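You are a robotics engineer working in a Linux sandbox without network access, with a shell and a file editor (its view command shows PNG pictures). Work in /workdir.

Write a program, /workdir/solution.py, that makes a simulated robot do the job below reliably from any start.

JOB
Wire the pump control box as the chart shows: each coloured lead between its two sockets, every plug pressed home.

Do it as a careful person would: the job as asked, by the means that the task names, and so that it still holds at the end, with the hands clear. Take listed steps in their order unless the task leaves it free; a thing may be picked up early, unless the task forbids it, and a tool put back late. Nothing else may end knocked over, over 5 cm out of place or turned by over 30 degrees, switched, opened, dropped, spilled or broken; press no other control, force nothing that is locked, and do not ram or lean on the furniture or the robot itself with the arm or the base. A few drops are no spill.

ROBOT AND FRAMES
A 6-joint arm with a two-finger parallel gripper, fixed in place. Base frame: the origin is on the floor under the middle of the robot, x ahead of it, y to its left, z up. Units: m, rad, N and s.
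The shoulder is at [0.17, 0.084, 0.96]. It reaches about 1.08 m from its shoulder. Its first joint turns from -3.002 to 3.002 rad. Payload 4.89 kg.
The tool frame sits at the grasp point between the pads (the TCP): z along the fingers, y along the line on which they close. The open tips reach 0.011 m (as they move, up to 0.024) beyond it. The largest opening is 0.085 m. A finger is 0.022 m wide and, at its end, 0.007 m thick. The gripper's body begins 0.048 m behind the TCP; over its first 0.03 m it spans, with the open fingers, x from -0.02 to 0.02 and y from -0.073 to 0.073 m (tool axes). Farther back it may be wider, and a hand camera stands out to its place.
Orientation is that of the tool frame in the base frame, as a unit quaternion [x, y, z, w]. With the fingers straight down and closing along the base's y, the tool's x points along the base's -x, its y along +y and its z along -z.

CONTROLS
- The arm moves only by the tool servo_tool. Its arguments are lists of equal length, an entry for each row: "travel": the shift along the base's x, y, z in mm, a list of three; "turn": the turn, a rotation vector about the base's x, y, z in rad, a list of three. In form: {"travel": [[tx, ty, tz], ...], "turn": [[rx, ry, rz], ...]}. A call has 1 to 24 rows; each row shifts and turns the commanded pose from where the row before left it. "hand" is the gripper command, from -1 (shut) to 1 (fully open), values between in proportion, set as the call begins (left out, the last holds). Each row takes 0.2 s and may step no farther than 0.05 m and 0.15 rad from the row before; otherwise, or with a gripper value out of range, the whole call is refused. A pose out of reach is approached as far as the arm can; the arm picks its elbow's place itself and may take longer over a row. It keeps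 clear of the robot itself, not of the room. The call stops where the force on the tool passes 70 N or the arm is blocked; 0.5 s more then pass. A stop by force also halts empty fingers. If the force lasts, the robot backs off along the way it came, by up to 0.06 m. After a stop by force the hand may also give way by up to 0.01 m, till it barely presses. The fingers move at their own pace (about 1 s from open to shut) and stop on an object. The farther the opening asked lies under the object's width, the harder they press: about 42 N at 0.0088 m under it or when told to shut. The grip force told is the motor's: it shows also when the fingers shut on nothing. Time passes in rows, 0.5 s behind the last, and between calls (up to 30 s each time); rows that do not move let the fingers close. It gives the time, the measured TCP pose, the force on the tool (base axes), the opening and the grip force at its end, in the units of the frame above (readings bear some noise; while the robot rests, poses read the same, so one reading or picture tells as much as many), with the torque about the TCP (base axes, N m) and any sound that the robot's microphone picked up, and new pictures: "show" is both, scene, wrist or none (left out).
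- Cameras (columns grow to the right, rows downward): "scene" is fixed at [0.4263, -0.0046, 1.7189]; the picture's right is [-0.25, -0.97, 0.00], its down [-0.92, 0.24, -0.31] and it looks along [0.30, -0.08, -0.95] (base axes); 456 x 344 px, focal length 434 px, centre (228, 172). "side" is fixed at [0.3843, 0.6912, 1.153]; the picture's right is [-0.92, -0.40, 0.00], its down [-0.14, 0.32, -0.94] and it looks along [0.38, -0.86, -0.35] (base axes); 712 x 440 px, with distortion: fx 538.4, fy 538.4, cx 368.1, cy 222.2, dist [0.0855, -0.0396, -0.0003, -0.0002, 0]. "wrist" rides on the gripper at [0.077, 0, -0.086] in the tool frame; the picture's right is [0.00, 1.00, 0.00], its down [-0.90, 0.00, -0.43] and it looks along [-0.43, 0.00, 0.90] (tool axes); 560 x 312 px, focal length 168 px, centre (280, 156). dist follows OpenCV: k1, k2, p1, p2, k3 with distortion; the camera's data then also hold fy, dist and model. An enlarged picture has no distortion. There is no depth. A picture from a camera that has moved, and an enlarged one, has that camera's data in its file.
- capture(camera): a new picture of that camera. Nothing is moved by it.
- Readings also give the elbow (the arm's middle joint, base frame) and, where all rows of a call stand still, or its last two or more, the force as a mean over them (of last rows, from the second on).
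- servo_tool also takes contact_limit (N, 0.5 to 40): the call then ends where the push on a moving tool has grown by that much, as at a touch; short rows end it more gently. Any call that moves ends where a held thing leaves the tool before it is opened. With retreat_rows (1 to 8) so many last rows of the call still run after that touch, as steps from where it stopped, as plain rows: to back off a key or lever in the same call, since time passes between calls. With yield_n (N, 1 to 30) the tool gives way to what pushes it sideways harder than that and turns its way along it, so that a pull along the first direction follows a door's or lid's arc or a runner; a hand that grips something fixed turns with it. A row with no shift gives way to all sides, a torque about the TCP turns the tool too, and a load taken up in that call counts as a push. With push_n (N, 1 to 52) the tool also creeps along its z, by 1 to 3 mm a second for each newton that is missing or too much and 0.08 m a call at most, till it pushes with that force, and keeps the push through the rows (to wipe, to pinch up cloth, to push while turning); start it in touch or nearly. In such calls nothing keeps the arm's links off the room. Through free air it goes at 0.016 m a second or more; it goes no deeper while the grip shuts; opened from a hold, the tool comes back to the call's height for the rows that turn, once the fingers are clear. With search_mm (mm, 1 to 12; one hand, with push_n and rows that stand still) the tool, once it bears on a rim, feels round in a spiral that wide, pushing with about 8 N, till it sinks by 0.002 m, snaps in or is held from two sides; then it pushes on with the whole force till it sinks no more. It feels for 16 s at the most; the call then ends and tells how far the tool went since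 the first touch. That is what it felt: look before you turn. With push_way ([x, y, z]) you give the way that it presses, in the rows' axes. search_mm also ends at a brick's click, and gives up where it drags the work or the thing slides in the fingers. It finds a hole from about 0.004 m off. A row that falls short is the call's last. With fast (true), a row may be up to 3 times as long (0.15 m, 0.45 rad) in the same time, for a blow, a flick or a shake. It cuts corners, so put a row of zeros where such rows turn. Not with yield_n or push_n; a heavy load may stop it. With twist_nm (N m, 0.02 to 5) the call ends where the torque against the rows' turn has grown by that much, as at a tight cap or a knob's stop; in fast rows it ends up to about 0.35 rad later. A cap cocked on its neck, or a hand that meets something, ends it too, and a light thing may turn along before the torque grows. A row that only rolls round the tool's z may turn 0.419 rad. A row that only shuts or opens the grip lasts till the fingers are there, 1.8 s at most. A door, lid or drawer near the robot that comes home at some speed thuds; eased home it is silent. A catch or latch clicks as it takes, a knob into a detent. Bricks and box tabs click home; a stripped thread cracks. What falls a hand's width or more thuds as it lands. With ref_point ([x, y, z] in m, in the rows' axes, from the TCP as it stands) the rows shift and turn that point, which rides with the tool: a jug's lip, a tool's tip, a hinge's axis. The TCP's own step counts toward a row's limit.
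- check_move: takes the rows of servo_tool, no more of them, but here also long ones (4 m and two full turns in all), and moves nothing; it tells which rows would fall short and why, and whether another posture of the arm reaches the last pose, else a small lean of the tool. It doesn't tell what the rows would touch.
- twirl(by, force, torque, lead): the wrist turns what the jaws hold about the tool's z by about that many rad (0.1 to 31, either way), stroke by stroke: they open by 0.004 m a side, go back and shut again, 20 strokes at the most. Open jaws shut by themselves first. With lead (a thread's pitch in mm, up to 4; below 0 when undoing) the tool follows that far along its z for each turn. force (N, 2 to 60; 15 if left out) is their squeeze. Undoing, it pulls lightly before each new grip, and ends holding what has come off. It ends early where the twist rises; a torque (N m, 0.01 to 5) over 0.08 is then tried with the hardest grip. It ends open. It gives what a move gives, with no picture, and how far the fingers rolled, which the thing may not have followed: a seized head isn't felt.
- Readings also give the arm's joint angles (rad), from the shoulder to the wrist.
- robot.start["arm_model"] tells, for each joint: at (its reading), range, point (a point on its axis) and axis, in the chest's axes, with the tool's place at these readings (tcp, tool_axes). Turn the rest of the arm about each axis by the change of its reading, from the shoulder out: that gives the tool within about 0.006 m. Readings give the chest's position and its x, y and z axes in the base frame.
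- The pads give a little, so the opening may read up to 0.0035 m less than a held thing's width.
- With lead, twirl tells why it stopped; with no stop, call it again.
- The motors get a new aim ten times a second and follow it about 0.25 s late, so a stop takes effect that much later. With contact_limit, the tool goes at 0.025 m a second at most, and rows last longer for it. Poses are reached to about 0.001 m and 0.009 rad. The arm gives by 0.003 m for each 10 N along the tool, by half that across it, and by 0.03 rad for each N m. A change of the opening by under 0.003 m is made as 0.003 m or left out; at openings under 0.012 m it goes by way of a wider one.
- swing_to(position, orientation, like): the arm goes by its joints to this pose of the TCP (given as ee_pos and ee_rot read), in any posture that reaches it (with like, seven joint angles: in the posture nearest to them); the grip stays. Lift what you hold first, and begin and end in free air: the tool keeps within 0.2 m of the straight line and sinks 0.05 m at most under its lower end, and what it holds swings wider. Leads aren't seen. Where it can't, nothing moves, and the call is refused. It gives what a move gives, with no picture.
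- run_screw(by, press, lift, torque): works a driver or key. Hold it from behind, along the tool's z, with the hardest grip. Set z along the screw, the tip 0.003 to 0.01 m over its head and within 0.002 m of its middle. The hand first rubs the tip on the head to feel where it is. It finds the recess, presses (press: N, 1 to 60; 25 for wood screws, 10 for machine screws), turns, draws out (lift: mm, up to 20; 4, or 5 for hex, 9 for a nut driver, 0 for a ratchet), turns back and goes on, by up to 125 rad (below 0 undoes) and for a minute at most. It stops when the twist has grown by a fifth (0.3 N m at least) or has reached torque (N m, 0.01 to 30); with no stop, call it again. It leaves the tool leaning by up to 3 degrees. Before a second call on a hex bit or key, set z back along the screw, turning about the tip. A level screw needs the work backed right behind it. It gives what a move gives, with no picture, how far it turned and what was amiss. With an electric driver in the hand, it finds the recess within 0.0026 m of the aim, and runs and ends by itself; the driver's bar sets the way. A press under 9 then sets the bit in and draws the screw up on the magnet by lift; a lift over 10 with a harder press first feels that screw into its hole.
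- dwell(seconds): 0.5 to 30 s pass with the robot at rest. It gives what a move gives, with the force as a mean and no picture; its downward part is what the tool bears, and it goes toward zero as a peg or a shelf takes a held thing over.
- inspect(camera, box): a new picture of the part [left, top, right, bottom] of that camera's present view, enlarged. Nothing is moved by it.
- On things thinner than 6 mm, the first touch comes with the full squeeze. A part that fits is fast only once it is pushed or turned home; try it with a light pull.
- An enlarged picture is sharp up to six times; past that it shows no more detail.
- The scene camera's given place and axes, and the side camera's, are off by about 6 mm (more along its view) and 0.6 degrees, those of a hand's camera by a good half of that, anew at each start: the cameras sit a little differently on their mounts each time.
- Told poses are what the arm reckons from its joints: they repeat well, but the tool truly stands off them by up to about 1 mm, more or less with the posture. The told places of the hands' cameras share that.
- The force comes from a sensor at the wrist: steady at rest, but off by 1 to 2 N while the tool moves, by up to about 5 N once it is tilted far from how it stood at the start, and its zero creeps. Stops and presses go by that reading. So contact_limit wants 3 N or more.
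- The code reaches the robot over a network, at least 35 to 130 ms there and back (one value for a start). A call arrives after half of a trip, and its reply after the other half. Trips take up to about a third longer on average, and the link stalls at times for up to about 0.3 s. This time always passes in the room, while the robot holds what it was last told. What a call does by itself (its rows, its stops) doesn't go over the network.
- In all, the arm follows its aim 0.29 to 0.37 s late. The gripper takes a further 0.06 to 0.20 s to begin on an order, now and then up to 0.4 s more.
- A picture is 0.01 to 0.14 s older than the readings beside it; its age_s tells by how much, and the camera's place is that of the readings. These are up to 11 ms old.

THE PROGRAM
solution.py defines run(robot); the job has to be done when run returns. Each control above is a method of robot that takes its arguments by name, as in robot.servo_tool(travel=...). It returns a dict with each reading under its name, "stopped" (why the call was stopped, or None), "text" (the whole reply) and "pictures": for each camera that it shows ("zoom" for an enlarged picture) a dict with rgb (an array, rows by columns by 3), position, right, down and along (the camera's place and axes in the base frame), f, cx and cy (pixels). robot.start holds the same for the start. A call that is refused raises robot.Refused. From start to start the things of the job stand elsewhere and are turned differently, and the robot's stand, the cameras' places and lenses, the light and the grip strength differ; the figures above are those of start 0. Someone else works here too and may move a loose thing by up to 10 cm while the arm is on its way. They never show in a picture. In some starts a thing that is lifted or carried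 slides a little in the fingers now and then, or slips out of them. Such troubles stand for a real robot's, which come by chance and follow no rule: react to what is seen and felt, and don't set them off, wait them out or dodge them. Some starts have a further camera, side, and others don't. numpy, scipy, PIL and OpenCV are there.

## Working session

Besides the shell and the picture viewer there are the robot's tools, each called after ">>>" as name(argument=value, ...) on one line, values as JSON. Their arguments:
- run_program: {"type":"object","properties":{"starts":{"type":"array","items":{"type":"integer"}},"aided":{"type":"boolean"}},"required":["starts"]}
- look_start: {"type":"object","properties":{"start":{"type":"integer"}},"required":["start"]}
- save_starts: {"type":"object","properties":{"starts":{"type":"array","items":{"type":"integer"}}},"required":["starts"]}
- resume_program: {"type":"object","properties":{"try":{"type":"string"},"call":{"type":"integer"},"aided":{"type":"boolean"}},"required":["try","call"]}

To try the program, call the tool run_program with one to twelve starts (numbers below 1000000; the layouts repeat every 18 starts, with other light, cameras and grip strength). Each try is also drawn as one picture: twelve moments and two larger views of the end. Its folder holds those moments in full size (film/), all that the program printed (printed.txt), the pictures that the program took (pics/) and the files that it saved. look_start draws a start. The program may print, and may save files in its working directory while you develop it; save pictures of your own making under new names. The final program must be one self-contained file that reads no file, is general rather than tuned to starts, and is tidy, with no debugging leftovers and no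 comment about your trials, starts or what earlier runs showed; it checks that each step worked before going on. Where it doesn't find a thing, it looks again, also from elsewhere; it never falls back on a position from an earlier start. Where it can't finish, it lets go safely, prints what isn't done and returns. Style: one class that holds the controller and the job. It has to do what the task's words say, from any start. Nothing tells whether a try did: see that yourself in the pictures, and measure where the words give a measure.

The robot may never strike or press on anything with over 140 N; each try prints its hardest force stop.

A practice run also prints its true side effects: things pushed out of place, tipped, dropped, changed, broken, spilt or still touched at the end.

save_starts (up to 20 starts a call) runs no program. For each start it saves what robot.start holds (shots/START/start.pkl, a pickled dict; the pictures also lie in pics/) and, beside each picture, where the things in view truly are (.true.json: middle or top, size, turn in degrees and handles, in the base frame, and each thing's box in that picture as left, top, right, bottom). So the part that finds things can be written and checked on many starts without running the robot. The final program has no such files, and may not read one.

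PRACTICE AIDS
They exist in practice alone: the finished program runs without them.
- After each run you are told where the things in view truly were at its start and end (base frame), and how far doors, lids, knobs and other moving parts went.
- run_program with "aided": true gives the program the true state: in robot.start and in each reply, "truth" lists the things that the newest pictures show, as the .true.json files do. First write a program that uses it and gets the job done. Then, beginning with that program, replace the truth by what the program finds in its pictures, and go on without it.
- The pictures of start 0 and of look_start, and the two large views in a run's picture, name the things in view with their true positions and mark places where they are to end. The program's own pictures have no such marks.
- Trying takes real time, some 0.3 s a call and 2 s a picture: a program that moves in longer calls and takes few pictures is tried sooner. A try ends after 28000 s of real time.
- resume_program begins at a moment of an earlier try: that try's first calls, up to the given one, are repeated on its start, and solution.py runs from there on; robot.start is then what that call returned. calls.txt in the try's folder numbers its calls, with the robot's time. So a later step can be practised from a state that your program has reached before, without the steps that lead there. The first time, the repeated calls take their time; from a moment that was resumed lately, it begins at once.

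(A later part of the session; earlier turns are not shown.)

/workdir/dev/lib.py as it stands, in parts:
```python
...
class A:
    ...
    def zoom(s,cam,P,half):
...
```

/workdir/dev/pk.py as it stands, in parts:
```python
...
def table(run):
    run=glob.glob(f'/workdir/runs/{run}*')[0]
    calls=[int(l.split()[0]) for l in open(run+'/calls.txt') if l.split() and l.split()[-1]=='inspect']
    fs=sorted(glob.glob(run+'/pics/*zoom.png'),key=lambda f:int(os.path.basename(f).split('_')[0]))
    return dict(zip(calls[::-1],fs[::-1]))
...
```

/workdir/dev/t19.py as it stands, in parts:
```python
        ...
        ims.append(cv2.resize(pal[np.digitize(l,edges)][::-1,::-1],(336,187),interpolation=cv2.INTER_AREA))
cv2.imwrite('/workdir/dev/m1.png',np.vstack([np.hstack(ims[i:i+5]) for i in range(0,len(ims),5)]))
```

>>> run_program(starts=[200,201,202,203,204,205,206,207,208])

```text
start 200: the program ran to its end; ended at 806 s after 506 calls; force stops 0; side effects: none; picture: runs/062_start200/film.png
truly, at the start (base frame, m): brown lead middle [0.938, 0.424, 0.743]; brown plug middle [0.956, 0.363, 0.746], turned -4.0 degrees; brown plug middle [0.914, 0.365, 0.746], turned -3.0 degrees; red lead middle [0.829, 0.444, 0.743]; red plug middle [0.822, 0.381, 0.746], turned -25.0 degrees; red plug middle [0.784, 0.398, 0.746], turned -24.0 degrees; blue lead middle [0.75, 0.367, 0.743]; blue plug middle [0.756, 0.302, 0.746], turned -13.0 degrees; blue plug middle [0.715, 0.311, 0.746], turned -13.0 degrees; green lead middle [0.559, 0.447, 0.742]; green plug middle [0.605, 0.364, 0.746], turned 16.0 degrees; green plug middle [0.565, 0.352, 0.746], turned 16.0 degrees; black lead middle [0.854, -0.203, 0.743]; black plug middle [0.838, -0.141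, 0.746], turned 34.0 degrees; black plug middle [0.803, -0.164, 0.746], turned 33.0 degrees; orange lead middle [0.766, -0.152, 0.743]
truly, at the end (base frame, m): brown lead middle [0.828, 0.217, 0.854]; brown plug middle [0.823, 0.192, 0.794], turned 179.0 degrees; brown plug middle [0.822, 0.246, 0.794], turned 173.0 degrees; red lead middle [0.83, 0.13, 0.854]; red plug middle [0.824, 0.106, 0.794], turned -157.0 degrees; red plug middle [0.824, 0.154, 0.794], turned -160.0 degrees; blue lead middle [0.762, 0.209, 0.855]; blue plug middle [0.743, 0.176, 0.794], turned -162.0 degrees; blue plug middle [0.766, 0.246, 0.794], turned 172.0 degrees; green lead middle [0.724, 0.127, 0.836]; green plug middle [0.702, 0.014, 0.794], turned -58.0 degrees; green plug middle [0.709, 0.246, 0.794], turned 113.0 degrees; black lead middle [0.831, 0.041, 0.854]; black plug middle [0.824, 0.068, 0.794], turned 22.0 degrees; black plug middle [0.828, 0.014, 0.794], turned 23.0 degrees; orange lead middle [0.773, 0.057, 0.856]
All leads are wired as the chart shows.

start 201: the program ran to its end; ended at 706 s after 442 calls; force stops 0; side effects: none; picture: runs/062_start201/film.png
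truly, at the start (base frame, m): brown lead middle [0.802, 0.291, 0.743]; brown plug middle [0.815, 0.228, 0.746], turned -8.0 degrees; brown plug middle [0.773, 0.233, 0.746], turned -8.0 degrees; red lead middle [0.769, 0.226, 0.743]; red plug middle [0.763, 0.163, 0.746], turned -25.0 degrees; red plug middle [0.725, 0.18, 0.746], turned -25.0 degrees; blue lead middle [0.631, 0.26, 0.743]; blue plug middle [0.654, 0.198, 0.746], turned 1.0 degrees; blue plug middle [0.612, 0.197, 0.746], turned 1.0 degrees; green lead middle [0.497, 0.25, 0.742]; green plug middle [0.517, 0.157, 0.746], turned -1.0 degrees; green plug middle [0.475, 0.157, 0.746], turned -1.0 degrees; black lead middle [0.859, -0.291, 0.743]; black plug middle [0.848, -0.228, 0.746], turned 29.0 degrees; black plug middle [0.811, -0.249, 0.746], turned 29.0 degrees; orange lead middle [0.719, -0.298, 0.743]
truly, at the end (base frame, m): brown lead middle [0.727, 0.068, 0.854]; brown plug middle [0.723, 0.042, 0.794], turned -157.0 degrees; brown plug middle [0.721, 0.096, 0.794], turned -156.0 degrees; red lead middle [0.728, -0.021, 0.853]; red plug middle [0.723, -0.044, 0.794], turned -157.0 degrees; red plug middle [0.723, 0.004, 0.794], turned -156.0 degrees; blue lead middle [0.66, 0.058, 0.855]; blue plug middle [0.643, 0.026, 0.794], turned 173.0 degrees; blue plug middle [0.665, 0.096, 0.794], turned 157.0 degrees; green lead middle [0.62, -0.023, 0.849]; green plug middle [0.609, 0.096, 0.794], turned 112.0 degrees; green plug middle [0.602, -0.136, 0.794], turned 153.0 degrees; black lead middle [0.731, -0.109, 0.854]; black plug middle [0.724, -0.082, 0.794], turned 24.0 degrees; black plug middle [0.728, -0.136, 0.794], turned 37.0 degrees; orange lead middle [0.671, -0.096, 0.856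]
All leads are wired as the chart shows.

start 202: the program ran to its end; ended at 660 s after 437 calls; force stops 0; side effects: none; picture: runs/062_start202/film.png
truly, at the start (base frame, m): brown lead middle [0.771, 0.263, 0.743]; brown plug middle [0.813, 0.216, 0.746], turned 22.0 degrees; brown plug middle [0.775, 0.198, 0.746], turned 22.0 degrees; red lead middle [0.718, 0.238, 0.743]; red plug middle [0.722, 0.174, 0.746], turned -16.0 degrees; red plug middle [0.681, 0.187, 0.746], turned -16.0 degrees; blue lead middle [0.602, 0.292, 0.743]; blue plug middle [0.625, 0.23, 0.746], turned 2.0 degrees; blue plug middle [0.583, 0.229, 0.746], turned 2.0 degrees; green lead middle [0.528, 0.272, 0.742]; green plug middle [0.526, 0.177, 0.746], turned -14.0 degrees; green plug middle [0.485, 0.187, 0.746], turned -14.0 degrees; black lead middle [0.744, -0.34, 0.743]; black plug middle [0.79, -0.297, 0.746], turned -27.0 degrees; black plug middle [0.754, -0.277, 0.746], turned -31.0 degrees; orange lead middle [0.755, -0.264, 0.743]
truly, at the end (base frame, m): brown lead middle [0.727, 0.069, 0.854]; brown plug middle [0.723, 0.042, 0.794], turned -156.0 degrees; brown plug middle [0.721, 0.096, 0.794], turned -156.0 degrees; red lead middle [0.727, -0.02, 0.854]; red plug middle [0.723, -0.044, 0.794], turned -157.0 degrees; red plug middle [0.723, 0.004, 0.794], turned -160.0 degrees; blue lead middle [0.659, 0.06, 0.855]; blue plug middle [0.643, 0.026, 0.794], turned -166.0 degrees; blue plug middle [0.665, 0.096, 0.794], turned -172.0 degrees; green lead middle [0.626, -0.018, 0.847]; green plug middle [0.602, -0.135, 0.794], turned -158.0 degrees; green plug middle [0.609, 0.096, 0.794], turned 113.0 degrees; black lead middle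 [0.73, -0.109, 0.854]; black plug middle [0.723, -0.082, 0.794], turned 22.0 degrees; black plug middle [0.728, -0.136, 0.794], turned 23.0 degrees; orange lead middle [0.673, -0.095, 0.857]
All leads are wired as the chart shows.

start 203: the program ran to its end; ended at 762 s after 474 calls; force stops 0; side effects: none; picture: runs/062_start203/film.png
truly, at the start (base frame, m): brown lead middle [0.909, 0.303, 0.743]; brown plug middle [0.91, 0.239, 0.746], turned -18.0 degrees; brown plug middle [0.87, 0.252, 0.746], turned -18.0 degrees; red lead middle [0.778, 0.394, 0.743]; red plug middle [0.807, 0.337, 0.746], turned 8.0 degrees; red plug middle [0.765, 0.331, 0.746], turned 8.0 degrees; blue lead middle [0.738, 0.32, 0.743]; blue plug middle [0.777, 0.266, 0.746], turned 15.0 degrees; blue plug middle [0.737, 0.255, 0.746], turned 15.0 degrees; green lead middle [0.649, 0.44, 0.742]; green plug middle [0.629, 0.347, 0.746], turned -25.0 degrees; green plug middle [0.591, 0.365, 0.746], turned -25.0 degrees; black lead middle [0.969, -0.095, 0.743]; black plug middle [0.991, -0.035, 0.746], turned 0.0 degrees; black plug middle [0.949, -0.034, 0.746], turned 0.0 degrees; orange lead middle [0.878, -0.176, 0.743]
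truly, at the end (base frame, m): brown lead middle [0.828, 0.168, 0.854]; brown plug middle [0.824, 0.142, 0.794], turned -158.0 degrees; brown plug middle [0.821, 0.196, 0.794], turned -158.0 degrees; red lead middle [0.828, 0.08, 0.854]; red plug middle [0.824, 0.056, 0.794], turned -157.0 degrees; red plug middle [0.823, 0.104, 0.794], turned -159.0 degrees; blue lead middle [0.761, 0.16, 0.855]; blue plug middle [0.743, 0.126, 0.794], turned 171.0 degrees; blue plug middle [0.765, 0.196, 0.794], turned 158.0 degrees; green lead middle [0.722, 0.08, 0.832]; green plug middle [0.702, -0.036, 0.794], turned -11.0 degrees; green plug middle [0.709, 0.196, 0.794], turned 113.0 degrees; black lead middle [0.831, -0.009, 0.854]; black plug middle [0.823, 0.018, 0.794], turned 26.0 degrees; black plug middle [0.829, -0.036, 0.794], turned 37.0 degrees; orange lead middle [0.773, 0.001, 0.857]
All leads are wired as the chart shows.

start 204: the program ran to its end; ended at 758 s after 486 calls; force stops 0; side effects: none; picture: runs/062_start204/film.png
truly, at the start (base frame, m): brown lead middle [0.795, 0.319, 0.743]; brown plug middle [0.844, 0.277, 0.746], turned 31.0 degrees; brown plug middle [0.808, 0.256, 0.746], turned 31.0 degrees; red lead middle [0.714, 0.311, 0.743]; red plug middle [0.754, 0.261, 0.746], turned 19.0 degrees; red plug middle [0.714, 0.248, 0.746], turned 19.0 degrees; blue lead middle [0.66, 0.354, 0.743]; blue plug middle [0.673, 0.29, 0.746], turned -7.0 degrees; blue plug middle [0.631, 0.294, 0.746], turned -7.0 degrees; green lead middle [0.511, 0.281, 0.742]; green plug middle [0.557, 0.197, 0.746], turned 16.0 degrees; green plug middle [0.517, 0.186, 0.746], turned 16.0 degrees; black lead middle [0.853, -0.238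, 0.743]; black plug middle [0.833, -0.178, 0.746], turned 38.0 degrees; black plug middle [0.8, -0.203, 0.746], turned 38.0 degrees; orange lead middle [0.739, -0.241, 0.743]
truly, at the end (base frame, m): brown lead middle [0.778, 0.119, 0.854]; brown plug middle [0.774, 0.092, 0.794], turned -157.0 degrees; brown plug middle [0.771, 0.146, 0.794], turned -155.0 degrees; red lead middle [0.78, 0.03, 0.854]; red plug middle [0.774, 0.006, 0.794], turned -157.0 degrees; red plug middle [0.773, 0.054, 0.794], turned -158.0 degrees; blue lead middle [0.712, 0.108, 0.855]; blue plug middle [0.693, 0.076, 0.794], turned -158.0 degrees; blue plug middle [0.716, 0.145, 0.794], turned 173.0 degrees; green lead middle [0.674, 0.027, 0.834]; green plug middle [0.652, -0.086, 0.794], turned -66.0 degrees; green plug middle [0.659, 0.146, 0.794], turned 114.0 degrees; black lead middle [0.782, -0.059, 0.854]; black plug middle [0.774, -0.032, 0.794], turned 27.0 degrees; black plug middle [0.779, -0.086, 0.794], turned 37.0 degrees; orange lead middle [0.725, -0.042, 0.855]
All leads are wired as the chart shows.

start 205: the program ran to its end; ended at 782 s after 481 calls; force stops 0; side effects: none; picture: runs/062_start205/film.png
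truly, at the start (base frame, m): brown lead middle [0.994, 0.277, 0.743]; brown plug middle [1.011, 0.215, 0.746], turned -4.0 degrees; brown plug middle [0.969, 0.218, 0.746], turned -4.0 degrees; red lead middle [0.861, 0.375, 0.743]; red plug middle [0.877, 0.313, 0.746], turned -5.0 degrees; red plug middle [0.835, 0.317, 0.746], turned -5.0 degrees; blue lead middle [0.758, 0.405, 0.743]; blue plug middle [0.778, 0.342, 0.746], turned -1.0 degrees; blue plug middle [0.736, 0.343, 0.746], turned 0.0 degrees; green lead middle [0.622, 0.282, 0.742]; green plug middle [0.677, 0.204, 0.746], turned 22.0 degrees; green plug middle [0.639, 0.188, 0.746], turned 23.0 degrees; black lead middle [0.937, -0.208, 0.743]; black plug middle [0.953, -0.146, 0.746], turned 6.0 degrees; black plug middle [0.911, -0.15, 0.746], turned 6.0 degrees; orange lead middle [0.812, -0.26, 0.743]
truly, at the end (base frame, m): brown lead middle [0.878, 0.169, 0.854]; brown plug middle [0.873, 0.142, 0.794], turned -154.0 degrees; brown plug middle [0.871, 0.196, 0.794], turned -157.0 degrees; red lead middle [0.879, 0.079, 0.854]; red plug middle [0.873, 0.056, 0.794], turned -161.0 degrees; red plug middle [0.874, 0.104, 0.794], turned -173.0 degrees; blue lead middle [0.81, 0.158, 0.855]; blue plug middle [0.793, 0.126, 0.794], turned 176.0 degrees; blue plug middle [0.815, 0.196, 0.794], turned 158.0 degrees; green lead middle [0.776, 0.078, 0.835]; green plug middle [0.752, -0.036, 0.794], turned -82.0 degrees; green plug middle [0.759, 0.196, 0.794], turned 112.0 degrees; black lead middle [0.882, -0.009, 0.854]; black plug middle [0.874, 0.018, 0.794], turned 24.0 degrees; black plug middle [0.878, -0.036, 0.794], turned 37.0 degrees; orange lead middle [0.823, 0.006, 0.856]
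All leads are wired as the chart shows.

start 206: the program ran to its end; ended at 627 s after 416 calls; force stops 0; side effects: none; picture: runs/062_start206/film.png
truly, at the start (base frame, m): brown lead middle [0.757, 0.37, 0.743]; brown plug middle [0.793, 0.318, 0.746], turned 15.0 degrees; brown plug middle [0.752, 0.307, 0.746], turned 15.0 degrees; red lead middle [0.702, 0.372, 0.743]; red plug middle [0.704, 0.308, 0.746], turned -18.0 degrees; red plug middle [0.664, 0.321, 0.746], turned -18.0 degrees; blue lead middle [0.506, 0.248, 0.745]; blue plug middle [0.52, 0.185, 0.746], turned -3.0 degrees; blue plug middle [0.478, 0.187, 0.746], turned -3.0 degrees; green lead middle [0.521, 0.343, 0.742]; green plug middle [0.52, 0.247, 0.746], turned -13.0 degrees; green plug middle [0.479, 0.257, 0.746], turned -13.0 degrees; black lead middle [0.765, -0.152, 0.743]; black plug middle [0.755, -0.089, 0.746], turned 29.0 degrees; black plug middle [0.718, -0.109, 0.746], turned 29.0 degrees; orange lead middle [0.643, -0.206, 0.743]
truly, at the end (base frame, m): brown lead middle [0.726, 0.169, 0.854]; brown plug middle [0.723, 0.142, 0.794], turned -157.0 degrees; brown plug middle [0.721, 0.196, 0.794], turned -158.0 degrees; red lead middle [0.728, 0.08, 0.854]; red plug middle [0.723, 0.056, 0.794], turned -157.0 degrees; red plug middle [0.723, 0.104, 0.794], turned -147.0 degrees; blue lead middle [0.655, 0.158, 0.855]; blue plug middle [0.643, 0.126, 0.794], turned -164.0 degrees; blue plug middle [0.665, 0.196, 0.794], turned -171.0 degrees; green lead middle [0.589, 0.079, 0.824]; green plug middle [0.609, 0.196, 0.794], turned 173.0 degrees; green plug middle [0.602, -0.037, 0.794], turned -67.0 degrees; black lead middle [0.73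, -0.008, 0.854]; black plug middle [0.723, 0.018, 0.794], turned 35.0 degrees; black plug middle [0.728, -0.036, 0.794], turned 38.0 degrees; orange lead middle [0.674, 0.007, 0.855]
All leads are wired as the chart shows.

start 207: the program ran to its end; ended at 679 s after 430 calls; force stops 0; side effects: none; picture: runs/062_start207/film.png
truly, at the start (base frame, m): brown lead middle [0.809, 0.247, 0.743]; brown plug middle [0.791, 0.185, 0.746], turned -35.0 degrees; brown plug middle [0.757, 0.209, 0.746], turned -35.0 degrees; red lead middle [0.699, 0.335, 0.743]; red plug middle [0.709, 0.272, 0.746], turned -10.0 degrees; red plug middle [0.668, 0.28, 0.746], turned -10.0 degrees; blue lead middle [0.596, 0.32, 0.743]; blue plug middle [0.622, 0.259, 0.746], turned 4.0 degrees; blue plug middle [0.58, 0.256, 0.746], turned 4.0 degrees; green lead middle [0.523, 0.278, 0.742]; green plug middle [0.518, 0.183, 0.746], turned -16.0 degrees; green plug middle [0.477, 0.194, 0.746], turned -15.0 degrees; black lead middle [0.855, -0.197, 0.743]; black plug middle [0.866, -0.134, 0.746], turned 9.0 degrees; black plug middle [0.825, -0.141, 0.746], turned 9.0 degrees; orange lead middle [0.681, -0.233, 0.743]
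truly, at the end (base frame, m): brown lead middle [0.728, 0.119, 0.854]; brown plug middle [0.724, 0.092, 0.794], turned -152.0 degrees; brown plug middle [0.721, 0.146, 0.794], turned -157.0 degrees; red lead middle [0.728, 0.029, 0.854]; red plug middle [0.723, 0.006, 0.794], turned -157.0 degrees; red plug middle [0.723, 0.054, 0.794], turned -157.0 degrees; blue lead middle [0.659, 0.11, 0.855]; blue plug middle [0.643, 0.076, 0.794], turned -157.0 degrees; blue plug middle [0.665, 0.146, 0.794], turned -159.0 degrees; green lead middle [0.588, 0.03, 0.823]; green plug middle [0.609, 0.145, 0.794], turned 172.0 degrees; green plug middle [0.602, -0.086, 0.794], turned -67.0 degrees; black lead middle [0.731, -0.059, 0.854]; black plug middle [0.724, -0.032, 0.794], turned 25.0 degrees; black plug middle [0.728, -0.086, 0.794], turned 36.0 degrees; orange lead middle [0.672, -0.045, 0.856]
All leads are wired as the chart shows.

start 208: the program ran to its end; ended at 682 s after 433 calls; force stops 0; side effects: none; picture: runs/062_start208/film.png
truly, at the start (base frame, m): brown lead middle [0.811, 0.316, 0.743]; brown plug middle [0.79, 0.255, 0.746], turned -38.0 degrees; brown plug middle [0.757, 0.281, 0.746], turned -38.0 degrees; red lead middle [0.667, 0.397, 0.743]; red plug middle [0.708, 0.349, 0.746], turned 21.0 degrees; red plug middle [0.669, 0.334, 0.746], turned 21.0 degrees; blue lead middle [0.616, 0.411, 0.743]; blue plug middle [0.624, 0.345, 0.746], turned -11.0 degrees; blue plug middle [0.583, 0.353, 0.746], turned -11.0 degrees; green lead middle [0.43, 0.271, 0.742]; green plug middle [0.505, 0.212, 0.746], turned 39.0 degrees; green plug middle [0.473, 0.186, 0.746], turned 39.0 degrees; black lead middle [0.803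, -0.201, 0.743]; black plug middle [0.81, -0.138, 0.746], turned 13.0 degrees; black plug middle [0.769, -0.147, 0.746], turned 13.0 degrees; orange lead middle [0.656, -0.196, 0.743]
truly, at the end (base frame, m): brown lead middle [0.727, 0.169, 0.854]; brown plug middle [0.723, 0.142, 0.794], turned -157.0 degrees; brown plug middle [0.721, 0.196, 0.794], turned -130.0 degrees; red lead middle [0.728, 0.08, 0.854]; red plug middle [0.723, 0.056, 0.794], turned -157.0 degrees; red plug middle [0.723, 0.104, 0.794], turned -161.0 degrees; blue lead middle [0.66, 0.16, 0.855]; blue plug middle [0.643, 0.126, 0.794], turned -170.0 degrees; blue plug middle [0.665, 0.196, 0.794], turned 173.0 degrees; green lead middle [0.625, 0.077, 0.835]; green plug middle [0.602, -0.036, 0.794], turned -78.0 degrees; green plug middle [0.609, 0.196, 0.794], turned 114.0 degrees; black lead middle [0.732, -0.008, 0.854]; black plug middle [0.724, 0.018, 0.794], turned 26.0 degrees; black plug middle [0.728, -0.036, 0.794], turned 37.0 degrees; orange lead middle [0.673, 0.007, 0.856]
All leads are wired as the chart shows.
```

```bash
cd /workdir; ls runs/062_start200 | head; head -3 runs/062_start200/calls.txt; cat > /tmp/op.py <<'EOF'
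import cv2,glob,numpy as np,os,sys
rows=[]
for d in sorted(glob.glob(f'/workdir/runs/{sys.argv[1]}_start*')):
    fs=sorted(glob.glob(d+'/pics/*zoom.png'),key=lambda f:int(os.path.basename(f).split('_')[0]))[-42:]
    ims=[]
    for i in (6,7,10,11,34,35,38,39):
        im=cv2.imread(fs[i])[::-1,::-1]; h,w=im.shape[:2]
        ims.append(im[h//2-45:h//2+75,w//2-75:w//2+75].copy())
    cv2.putText(ims[0],d[-3:],(3,16),0,0.6,(0,0,255),2)
    rows.append(np.hstack(ims))
cv2.imwrite('/workdir/dev/m1.png',np.vstack(rows))
EOF
python3 /tmp/op.py 062
```

```text
calls.txt
film
film.png
pics
printed.txt
solution.py
1 1.1 s servo_tool
2 3.4 s servo_tool
3 3.5 s inspect
```

View /workdir/dev/m1.png

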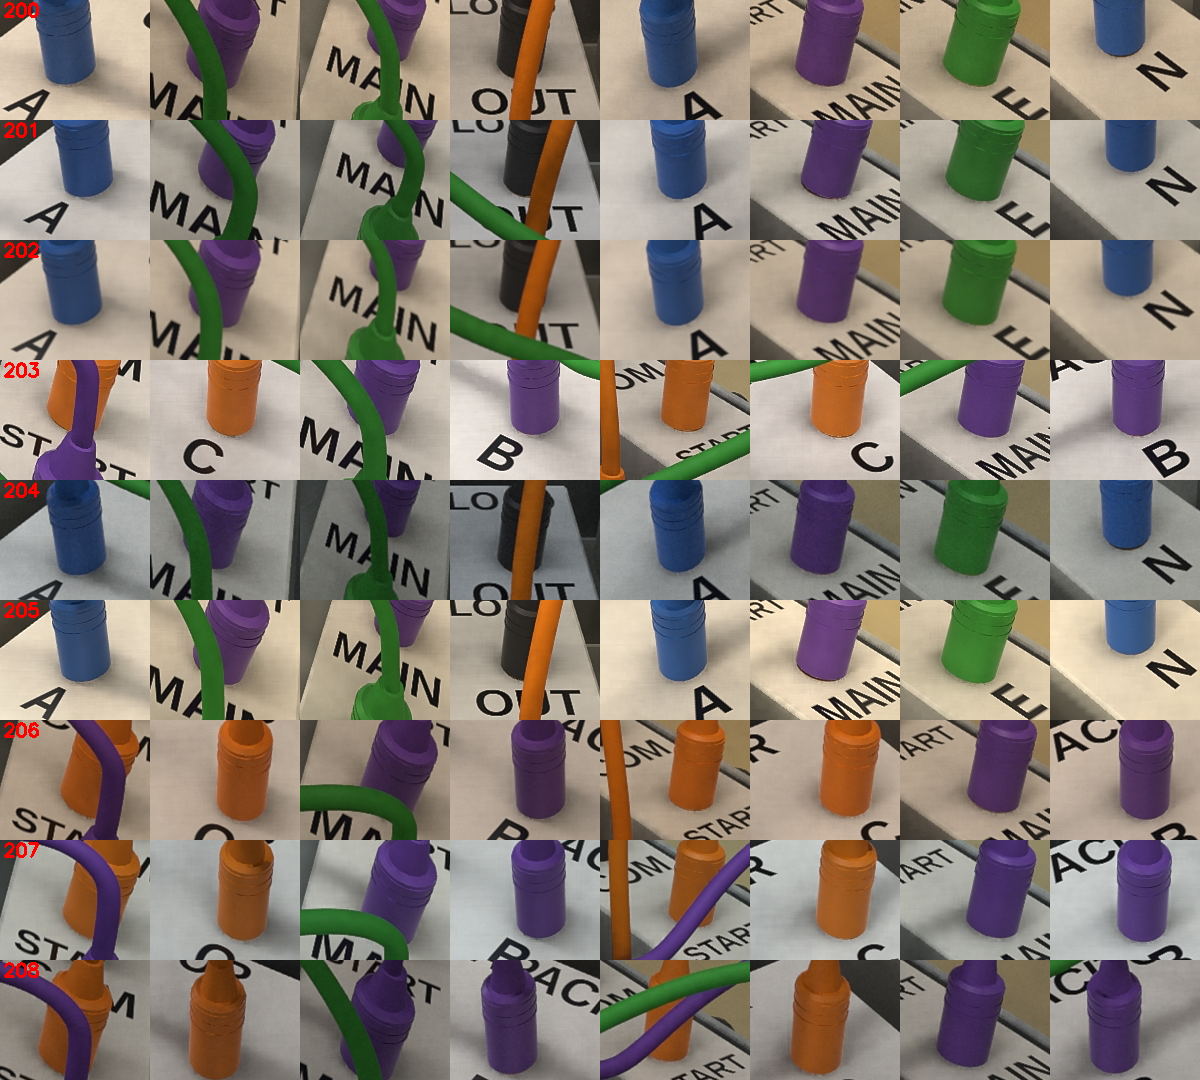

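```bash
cd /workdir; cat > /tmp/op.py <<'EOF'
import cv2,glob,numpy as np,os,sys,itertools
sys.path.insert(0,'/workdir/dev'); import pk
rows=[]
for d in sorted(glob.glob(f'/workdir/runs/{sys.argv[1]}_start*')):
    calls=[(int(l.split()[0]),l.split()[-1]) for l in open(d+'/calls.txt') if l[0].isdigit()]
    groups=[[k for k,_ in g] for kind,g in itertools.groupby(calls,lambda c:c[1]) if kind=='inspect']
    groups=[g for g in groups if len(g)==14]; T=pk.table(os.path.basename(d)); ims=[]
    for g in (groups[-3],groups[-1]):
        for i in (6,7,10,11):
            im=cv2.imread(T[g[i]])[::-1,::-1]; h,w=im.shape[:2]
            ims.append(im[h//2-45:h//2+75,w//2-75:w//2+75].copy())
    cv2.putText(ims[0],d[-3:],(3,16),0,0.6,(0,0,255),2); rows.append(np.hstack(ims))
    print(d[-3:],'final checks',len(groups)//3,'calls after',calls[-1][0]-groups[-1][-1])
cv2.imwrite('/workdir/dev/m1.png',np.vstack(rows))
EOF
python3 /tmp/op.py 062
```

```text
200 final checks 1 calls after 7
201 final checks 1 calls after 7
202 final checks 1 calls after 7
203 final checks 1 calls after 1
204 final checks 1 calls after 7
205 final checks 1 calls after 7
206 final checks 1 calls after 1
207 final checks 1 calls after 1
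208 final checks 1 calls after 1
```

View /workdir/dev/m1.png

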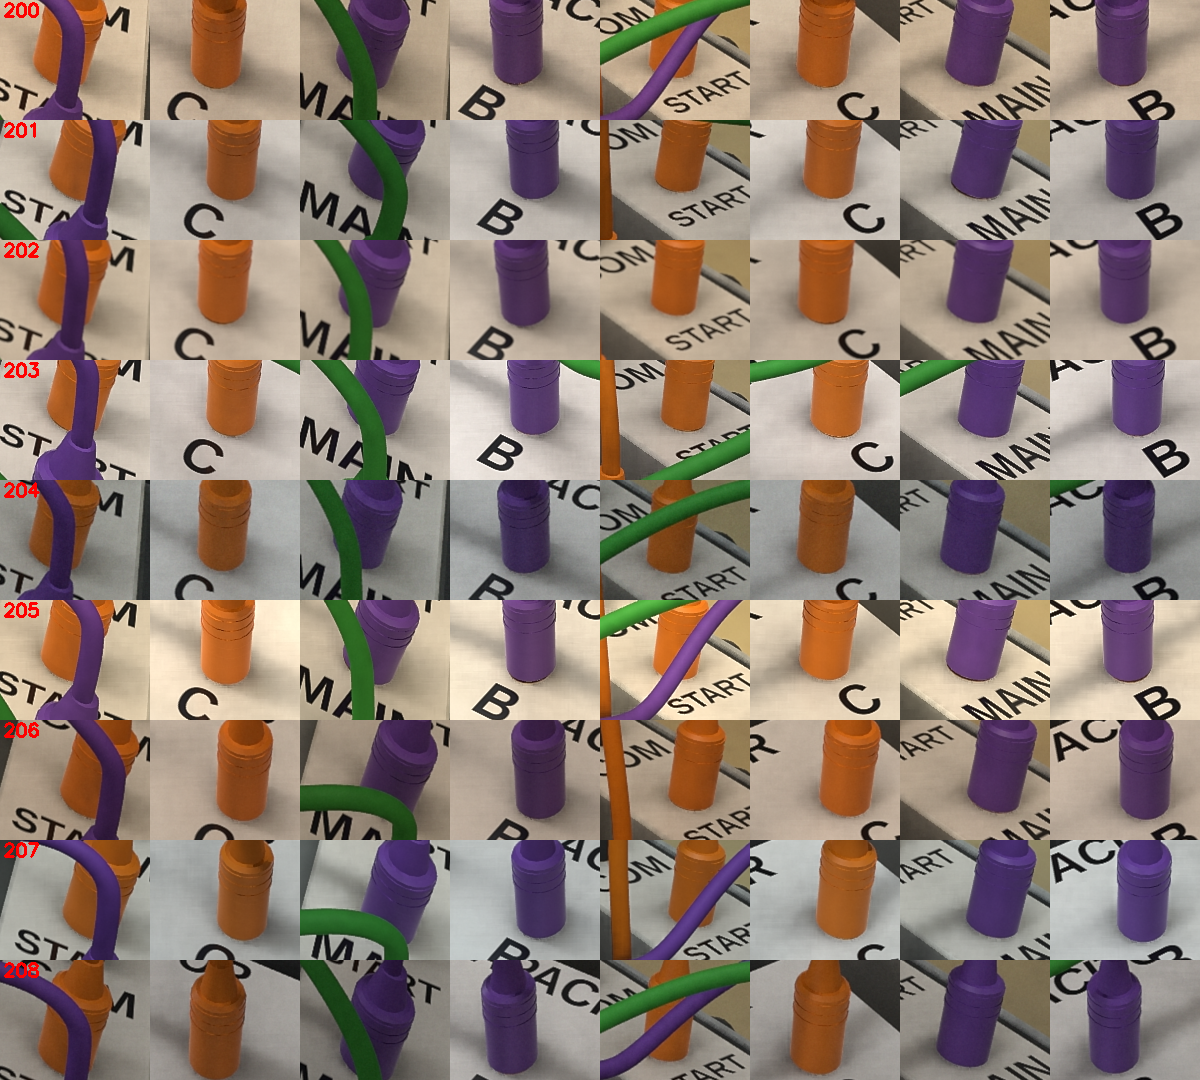

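```bash
cd /workdir && cmp dev/job.py solution.py && echo same && wc -l solution.py && cat /tmp/op.py
```

```text
same
1440 solution.py
import cv2,glob,numpy as np,os,sys,itertools
sys.path.insert(0,'/workdir/dev'); import pk
rows=[]
for d in sorted(glob.glob(f'/workdir/runs/{sys.argv[1]}_start*')):
    calls=[(int(l.split()[0]),l.split()[-1]) for l in open(d+'/calls.txt') if l[0].isdigit()]
    groups=[[k for k,_ in g] for kind,g in itertools.groupby(calls,lambda c:c[1]) if kind=='inspect']
    groups=[g for g in groups if len(g)==14]; T=pk.table(os.path.basename(d)); ims=[]
    for g in (groups[-3],groups[-1]):
        for i in (6,7,10,11):
            im=cv2.imread(T[g[i]])[::-1,::-1]; h,w=im.shape[:2]
            ims.append(im[h//2-45:h//2+75,w//2-75:w//2+75].copy())
    cv2.putText(ims[0],d[-3:],(3,16),0,0.6,(0,0,255),2); rows.append(np.hstack(ims))
    print(d[-3:],'final checks',len(groups)//3,'calls after',calls[-1][0]-groups[-1][-1])
cv2.imwrite('/workdir/dev/m1.png',np.vstack(rows))
```

>>> run_program(starts=[209,210,211,212,213,214,215,216,217])

```text
start 209: the program ran to its end; ended at 685 s after 444 calls; force stops 0; side effects: none; picture: runs/063_start209/film.png
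truly, at the start (base frame, m): brown lead middle [0.801, 0.404, 0.743]; brown plug middle [0.801, 0.34, 0.746], turned -19.0 degrees; brown plug middle [0.761, 0.354, 0.746], turned -19.0 degrees; red lead middle [0.7, 0.336, 0.743]; red plug middle [0.715, 0.274, 0.746], turned -6.0 degrees; red plug middle [0.673, 0.278, 0.746], turned -6.0 degrees; blue lead middle [0.6, 0.359, 0.743]; blue plug middle [0.62, 0.297, 0.746], turned -1.0 degrees; blue plug middle [0.578, 0.297, 0.746], turned -1.0 degrees; green lead middle [0.508, 0.286, 0.742]; green plug middle [0.51, 0.19, 0.746], turned -11.0 degrees; green plug middle [0.468, 0.199, 0.746], turned -11.0 degrees; black lead middle [0.802, -0.132, 0.743]; black plug middle [0.788, -0.07, 0.746], turned 32.0 degrees; black plug middle [0.752, -0.092, 0.746], turned 33.0 degrees; orange lead middle [0.639, -0.187, 0.743]
truly, at the end (base frame, m): brown lead middle [0.727, 0.168, 0.854]; brown plug middle [0.724, 0.142, 0.794], turned -157.0 degrees; brown plug middle [0.721, 0.196, 0.794], turned -157.0 degrees; red lead middle [0.729, 0.079, 0.854]; red plug middle [0.724, 0.056, 0.794], turned -157.0 degrees; red plug middle [0.723, 0.104, 0.794], turned -155.0 degrees; blue lead middle [0.66, 0.158, 0.855]; blue plug middle [0.643, 0.126, 0.794], turned -179.0 degrees; blue plug middle [0.666, 0.196, 0.794], turned 173.0 degrees; green lead middle [0.623, 0.077, 0.834]; green plug middle [0.602, -0.036, 0.794], turned -37.0 degrees; green plug middle [0.609, 0.196, 0.794], turned 113.0 degrees; black lead middle [0.733, -0.009, 0.854]; black plug middle [0.724, 0.018, 0.794], turned 26.0 degrees; black plug middle [0.729, -0.036, 0.794], turned 38.0 degrees; orange lead middle [0.676, 0.008, 0.854]
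All leads are wired as the chart shows.

start 210: the program ran to its end; ended at 669 s after 417 calls; force stops 0; side effects: none; picture: runs/063_start210/film.png
truly, at the start (base frame, m): brown lead middle [0.812, 0.338, 0.743]; brown plug middle [0.814, 0.274, 0.746], turned -18.0 degrees; brown plug middle [0.774, 0.287, 0.746], turned -18.0 degrees; red lead middle [0.701, 0.347, 0.743]; red plug middle [0.713, 0.284, 0.746], turned -9.0 degrees; red plug middle [0.672, 0.29, 0.746], turned -8.0 degrees; blue lead middle [0.537, 0.205, 0.743]; blue plug middle [0.526, 0.14, 0.746], turned -28.0 degrees; blue plug middle [0.49, 0.159, 0.746], turned -27.0 degrees; green lead middle [0.473, 0.393, 0.742]; green plug middle [0.545, 0.33, 0.746], turned 36.0 degrees; green plug middle [0.511, 0.305, 0.746], turned 36.0 degrees; black lead middle [0.776, -0.277, 0.743]; black plug middle [0.772, -0.214, 0.746], turned 23.0 degrees; black plug middle [0.733, -0.23, 0.746], turned 23.0 degrees; orange lead middle [0.684, -0.229, 0.743]
truly, at the end (base frame, m): brown lead middle [0.727, 0.118, 0.854]; brown plug middle [0.723, 0.092, 0.794], turned -158.0 degrees; brown plug middle [0.721, 0.146, 0.794], turned -172.0 degrees; red lead middle [0.728, 0.03, 0.854]; red plug middle [0.723, 0.006, 0.794], turned -157.0 degrees; red plug middle [0.723, 0.054, 0.794], turned -159.0 degrees; blue lead middle [0.659, 0.109, 0.855]; blue plug middle [0.643, 0.076, 0.794], turned -177.0 degrees; blue plug middle [0.665, 0.146, 0.794], turned 173.0 degrees; green lead middle [0.625, 0.027, 0.846]; green plug middle [0.609, 0.146, 0.794], turned 113.0 degrees; green plug middle [0.602, -0.086, 0.794], turned 147.0 degrees; black lead middle [0.73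, -0.059, 0.854]; black plug middle [0.723, -0.032, 0.794], turned 23.0 degrees; black plug middle [0.728, -0.086, 0.794], turned 23.0 degrees; orange lead middle [0.673, -0.045, 0.856]
All leads are wired as the chart shows.

start 211: the program ran to its end; ended at 728 s after 464 calls; force stops 0; side effects: none; picture: runs/063_start211/film.png
truly, at the start (base frame, m): brown lead middle [0.915, 0.28, 0.743]; brown plug middle [0.949, 0.226, 0.746], turned 12.0 degrees; brown plug middle [0.908, 0.217, 0.746], turned 12.0 degrees; red lead middle [0.776, 0.289, 0.743]; red plug middle [0.824, 0.248, 0.746], turned 30.0 degrees; red plug middle [0.788, 0.226, 0.746], turned 30.0 degrees; blue lead middle [0.723, 0.295, 0.745]; blue plug middle [0.726, 0.226, 0.747], turned -19.0 degrees; blue plug middle [0.687, 0.243, 0.746], turned -12.0 degrees; green lead middle [0.723, 0.25, 0.742]; green plug middle [0.743, 0.159, 0.746], turned 1.0 degrees; green plug middle [0.702, 0.156, 0.746], turned -2.0 degrees; black lead middle [0.924, -0.25, 0.743]; black plug middle [0.912, -0.187, 0.746], turned 30.0 degrees; black plug middle [0.876, -0.208, 0.746], turned 30.0 degrees; orange lead middle [0.754, -0.338, 0.743]
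truly, at the end (base frame, m): brown lead middle [0.827, 0.069, 0.854]; brown plug middle [0.823, 0.042, 0.794], turned -141.0 degrees; brown plug middle [0.821, 0.096, 0.794], turned -157.0 degrees; red lead middle [0.828, -0.021, 0.854]; red plug middle [0.823, -0.044, 0.794], turned -157.0 degrees; red plug middle [0.823, 0.004, 0.794], turned -160.0 degrees; blue lead middle [0.752, 0.059, 0.855]; blue plug middle [0.765, 0.096, 0.794], turned 24.0 degrees; blue plug middle [0.743, 0.026, 0.794], turned 26.0 degrees; green lead middle [0.72, -0.02, 0.83]; green plug middle [0.702, -0.136, 0.794], turned -7.0 degrees; green plug middle [0.709, 0.096, 0.794], turned 113.0 degrees; black lead middle [0.831, -0.109, 0.854]; black plug middle [0.824, -0.082, 0.794], turned 26.0 degrees; black plug middle [0.828, -0.136, 0.794], turned 37.0 degrees; orange lead middle [0.773, -0.093, 0.855]
All leads are wired as the chart shows.

start 212: the program ran to its end; ended at 732 s after 461 calls; force stops 0; side effects: none; picture: runs/063_start212/film.png
truly, at the start (base frame, m): brown lead middle [1.003, 0.281, 0.743]; brown plug middle [1.018, 0.219, 0.746], turned -6.0 degrees; brown plug middle [0.977, 0.223, 0.746], turned -6.0 degrees; red lead middle [0.808, 0.319, 0.743]; red plug middle [0.816, 0.256, 0.746], turned -12.0 degrees; red plug middle [0.775, 0.264, 0.746], turned -12.0 degrees; blue lead middle [0.602, 0.196, 0.743]; blue plug middle [0.605, 0.13, 0.746], turned -16.0 degrees; blue plug middle [0.564, 0.141, 0.746], turned -16.0 degrees; green lead middle [0.729, 0.299, 0.742]; green plug middle [0.727, 0.204, 0.746], turned -14.0 degrees; green plug middle [0.687, 0.214, 0.746], turned -14.0 degrees; black lead middle [0.893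, -0.216, 0.743]; black plug middle [0.878, -0.154, 0.746], turned 33.0 degrees; black plug middle [0.843, -0.177, 0.746], turned 33.0 degrees; orange lead middle [0.746, -0.214, 0.743]
truly, at the end (base frame, m): brown lead middle [0.827, 0.119, 0.854]; brown plug middle [0.823, 0.092, 0.794], turned -160.0 degrees; brown plug middle [0.821, 0.146, 0.794], turned -172.0 degrees; red lead middle [0.828, 0.03, 0.854]; red plug middle [0.823, 0.006, 0.794], turned -167.0 degrees; red plug middle [0.823, 0.054, 0.794], turned -173.0 degrees; blue lead middle [0.76, 0.11, 0.855]; blue plug middle [0.744, 0.076, 0.794], turned -158.0 degrees; blue plug middle [0.765, 0.146, 0.794], turned -172.0 degrees; green lead middle [0.722, 0.031, 0.832]; green plug middle [0.702, -0.086, 0.794], turned -12.0 degrees; green plug middle [0.709, 0.146, 0.794], turned 114.0 degrees; black lead middle [0.83, -0.059, 0.854]; black plug middle [0.823, -0.032, 0.794], turned 23.0 degrees; black plug middle [0.828, -0.086, 0.794], turned 17.0 degrees; orange lead middle [0.774, -0.043, 0.856]
All leads are wired as the chart shows.

start 213: the program ran to its end; ended at 660 s after 420 calls; force stops 0; side effects: none; picture: runs/063_start213/film.png
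truly, at the start (base frame, m): brown lead middle [0.834, 0.211, 0.743]; brown plug middle [0.835, 0.147, 0.746], turned -18.0 degrees; brown plug middle [0.795, 0.16, 0.746], turned -18.0 degrees; red lead middle [0.674, 0.207, 0.743]; red plug middle [0.712, 0.156, 0.746], turned 17.0 degrees; red plug middle [0.671, 0.144, 0.746], turned 17.0 degrees; blue lead middle [0.493, 0.101, 0.743]; blue plug middle [0.526, 0.044, 0.746], turned 12.0 degrees; blue plug middle [0.485, 0.035, 0.746], turned 12.0 degrees; green lead middle [0.446, 0.235, 0.742]; green plug middle [0.506, 0.158, 0.746], turned 26.0 degrees; green plug middle [0.465, 0.144, 0.746], turned 28.0 degrees; black lead middle [0.763, -0.352, 0.743]; black plug middle [0.77, -0.289, 0.746], turned 13.0 degrees; black plug middle [0.729, -0.298, 0.746], turned 12.0 degrees; orange lead middle [0.644, -0.357, 0.743]
truly, at the end (base frame, m): brown lead middle [0.726, 0.02, 0.854]; brown plug middle [0.723, -0.008, 0.794], turned -146.0 degrees; brown plug middle [0.721, 0.046, 0.794], turned -158.0 degrees; red lead middle [0.728, -0.07, 0.854]; red plug middle [0.723, -0.094, 0.794], turned -157.0 degrees; red plug middle [0.723, -0.046, 0.794], turned -159.0 degrees; blue lead middle [0.659, 0.009, 0.855]; blue plug middle [0.643, -0.024, 0.794], turned -174.0 degrees; blue plug middle [0.665, 0.046, 0.794], turned 173.0 degrees; green lead middle [0.625, -0.072, 0.846]; green plug middle [0.609, 0.046, 0.794], turned 113.0 degrees; green plug middle [0.602, -0.186, 0.794], turned 145.0 degrees; black lead middle [0.731, -0.158, 0.854]; black plug middle [0.723, -0.132, 0.794], turned 24.0 degrees; black plug middle [0.728, -0.186, 0.794], turned 37.0 degrees; orange lead middle [0.676, -0.14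, 0.853]
All leads are wired as the chart shows.

start 214: the program ran to its end; ended at 650 s after 417 calls; force stops 0; side effects: none; picture: runs/063_start214/film.png
truly, at the start (base frame, m): brown lead middle [0.798, 0.287, 0.743]; brown plug middle [0.833, 0.233, 0.746], turned 14.0 degrees; brown plug middle [0.793, 0.223, 0.746], turned 14.0 degrees; red lead middle [0.692, 0.351, 0.743]; red plug middle [0.723, 0.295, 0.746], turned 10.0 degrees; red plug middle [0.682, 0.288, 0.746], turned 10.0 degrees; blue lead middle [0.503, 0.2, 0.743]; blue plug middle [0.519, 0.136, 0.746], turned -4.0 degrees; blue plug middle [0.477, 0.14, 0.746], turned -4.0 degrees; green lead middle [0.591, 0.311, 0.742]; green plug middle [0.602, 0.217, 0.746], turned -6.0 degrees; green plug middle [0.56, 0.221, 0.746], turned -6.0 degrees; black lead middle [0.76, -0.234, 0.743]; black plug middle [0.795, -0.18, 0.746], turned -14.0 degrees; black plug middle [0.754, -0.17, 0.746], turned -14.0 degrees; orange lead middle [0.639, -0.261, 0.743]
truly, at the end (base frame, m): brown lead middle [0.725, 0.119, 0.854]; brown plug middle [0.723, 0.092, 0.794], turned -157.0 degrees; brown plug middle [0.721, 0.146, 0.794], turned -157.0 degrees; red lead middle [0.727, 0.03, 0.854]; red plug middle [0.723, 0.006, 0.794], turned -157.0 degrees; red plug middle [0.723, 0.054, 0.794], turned -156.0 degrees; blue lead middle [0.659, 0.109, 0.855]; blue plug middle [0.643, 0.076, 0.794], turned -175.0 degrees; blue plug middle [0.665, 0.146, 0.794], turned 173.0 degrees; green lead middle [0.626, 0.03, 0.842]; green plug middle [0.602, -0.086, 0.794], turned -173.0 degrees; green plug middle [0.609, 0.146, 0.794], turned 114.0 degrees; black lead middle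 [0.731, -0.058, 0.854]; black plug middle [0.723, -0.032, 0.794], turned 26.0 degrees; black plug middle [0.728, -0.086, 0.794], turned 38.0 degrees; orange lead middle [0.675, -0.042, 0.854]
All leads are wired as the chart shows.

start 215: the program ran to its end; ended at 811 s after 494 calls; force stops 0; side effects: none; picture: runs/063_start215/film.png
truly, at the start (base frame, m): brown lead middle [0.41, 0.817, 0.743]; brown plug middle [0.47, 0.794, 0.746], turned 50.0 degrees; brown plug middle [0.442, 0.761, 0.746], turned 50.0 degrees; red lead middle [0.347, 0.781, 0.743]; red plug middle [0.398, 0.743, 0.746], turned 34.0 degrees; red plug middle [0.363, 0.719, 0.746], turned 34.0 degrees; blue lead middle [0.348, 0.683, 0.743]; blue plug middle [0.409, 0.66, 0.746], turned 51.0 degrees; blue plug middle [0.383, 0.627, 0.746], turned 51.0 degrees; green lead middle [0.271, 0.678, 0.742]; green plug middle [0.315, 0.594, 0.746], turned 15.0 degrees; green plug middle [0.274, 0.583, 0.746], turned 15.0 degrees; black lead middle [0.835, 0.351, 0.743]; black plug middle [0.799, 0.404, 0.746], turned 53.0 degrees; black plug middle [0.774, 0.37, 0.746], turned 53.0 degrees; orange lead middle [0.62, 0.265, 0.743]
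truly, at the end (base frame, m): brown lead middle [0.536, 0.634, 0.854]; brown plug middle [0.553, 0.612, 0.794], turned -113.0 degrees; brown plug middle [0.513, 0.649, 0.794], turned -112.0 degrees; red lead middle [0.601, 0.572, 0.854]; red plug middle [0.614, 0.551, 0.794], turned -117.0 degrees; red plug middle [0.579, 0.585, 0.794], turned -127.0 degrees; blue lead middle [0.496, 0.579, 0.855]; blue plug middle [0.507, 0.544, 0.794], turned -141.0 degrees; blue plug middle [0.473, 0.609, 0.794], turned -157.0 degrees; green lead middle [0.5, 0.467, 0.826]; green plug middle [0.434, 0.569, 0.794], turned -143.0 degrees; green plug middle [0.593, 0.4, 0.794], turned 53.0 degrees; black lead middle [0.664, 0.51, 0.854]; black plug middle [0.64, 0.524, 0.794], turned 73.0 degrees; black plug middle [0.682, 0.489, 0.794], turned 81.0 degrees; orange lead middle [0.613, 0.481, 0.856]
All leads are wired as the chart shows.

start 216: the program ran to its end; ended at 657 s after 419 calls; force stops 0; side effects: none; picture: runs/063_start216/film.png
truly, at the start (base frame, m): brown lead middle [0.816, 0.166, 0.743]; brown plug middle [0.842, 0.107, 0.746], turned 4.0 degrees; brown plug middle [0.8, 0.104, 0.746], turned 4.0 degrees; red lead middle [0.722, 0.175, 0.743]; red plug middle [0.755, 0.122, 0.746], turned 16.0 degrees; red plug middle [0.715, 0.111, 0.746], turned 16.0 degrees; blue lead middle [0.69, 0.262, 0.743]; blue plug middle [0.695, 0.196, 0.746], turned -14.0 degrees; blue plug middle [0.654, 0.206, 0.746], turned -14.0 degrees; green lead middle [0.593, 0.189, 0.742]; green plug middle [0.58, 0.094, 0.746], turned -20.0 degrees; green plug middle [0.541, 0.109, 0.746], turned -20.0 degrees; black lead middle [0.827, -0.346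, 0.743]; black plug middle [0.865, -0.294, 0.746], turned -17.0 degrees; black plug middle [0.825, -0.282, 0.746], turned -17.0 degrees; orange lead middle [0.71, -0.372, 0.743]
truly, at the end (base frame, m): brown lead middle [0.776, 0.019, 0.854]; brown plug middle [0.773, -0.008, 0.794], turned -147.0 degrees; brown plug middle [0.771, 0.046, 0.794], turned -157.0 degrees; red lead middle [0.777, -0.073, 0.854]; red plug middle [0.773, -0.094, 0.794], turned -156.0 degrees; red plug middle [0.773, -0.046, 0.794], turned -160.0 degrees; blue lead middle [0.708, 0.01, 0.855]; blue plug middle [0.693, -0.024, 0.794], turned -157.0 degrees; blue plug middle [0.715, 0.046, 0.794], turned -140.0 degrees; green lead middle [0.671, -0.069, 0.832]; green plug middle [0.652, -0.186, 0.794], turned -7.0 degrees; green plug middle [0.659, 0.046, 0.794], turned 113.0 degrees; black lead middle [0.78, -0.159, 0.854]; black plug middle [0.773, -0.132, 0.794], turned 25.0 degrees; black plug middle [0.778, -0.186, 0.794], turned 37.0 degrees; orange lead middle [0.726, -0.143, 0.854]
All leads are wired as the chart shows.

start 217: the program ran to its end; ended at 736 s after 441 calls; force stops 0; side effects: none; picture: runs/063_start217/film.png
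truly, at the start (base frame, m): brown lead middle [0.83, 0.42, 0.743]; brown plug middle [0.834, 0.356, 0.746], turned -15.0 degrees; brown plug middle [0.794, 0.367, 0.746], turned -15.0 degrees; red lead middle [0.794, 0.313, 0.743]; red plug middle [0.812, 0.252, 0.746], turned -3.0 degrees; red plug middle [0.77, 0.254, 0.746], turned -3.0 degrees; blue lead middle [0.655, 0.421, 0.743]; blue plug middle [0.69, 0.365, 0.746], turned 13.0 degrees; blue plug middle [0.649, 0.355, 0.746], turned 14.0 degrees; green lead middle [0.558, 0.349, 0.742]; green plug middle [0.618, 0.276, 0.746], turned 27.0 degrees; green plug middle [0.581, 0.257, 0.746], turned 27.0 degrees; black lead middle [0.842, -0.21, 0.743]; black plug middle [0.865, -0.15, 0.746], turned -1.0 degrees; black plug middle [0.823, -0.149, 0.746], turned -2.0 degrees; orange lead middle [0.707, -0.206, 0.743]
truly, at the end (base frame, m): brown lead middle [0.777, 0.168, 0.854]; brown plug middle [0.773, 0.142, 0.794], turned -165.0 degrees; brown plug middle [0.771, 0.196, 0.794], turned -172.0 degrees; red lead middle [0.778, 0.08, 0.854]; red plug middle [0.774, 0.056, 0.794], turned -157.0 degrees; red plug middle [0.773, 0.104, 0.794], turned -158.0 degrees; blue lead middle [0.709, 0.159, 0.855]; blue plug middle [0.693, 0.126, 0.794], turned -177.0 degrees; blue plug middle [0.715, 0.196, 0.794], turned 173.0 degrees; green lead middle [0.674, 0.077, 0.831]; green plug middle [0.652, -0.036, 0.794], turned -83.0 degrees; green plug middle [0.659, 0.196, 0.794], turned 113.0 degrees; black lead middle [0.78, -0.009, 0.854]; black plug middle [0.773, 0.018, 0.794], turned 25.0 degrees; black plug middle [0.778, -0.036, 0.794], turned 37.0 degrees; orange lead middle [0.725, 0.008, 0.854]
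All leads are wired as the chart shows.
```

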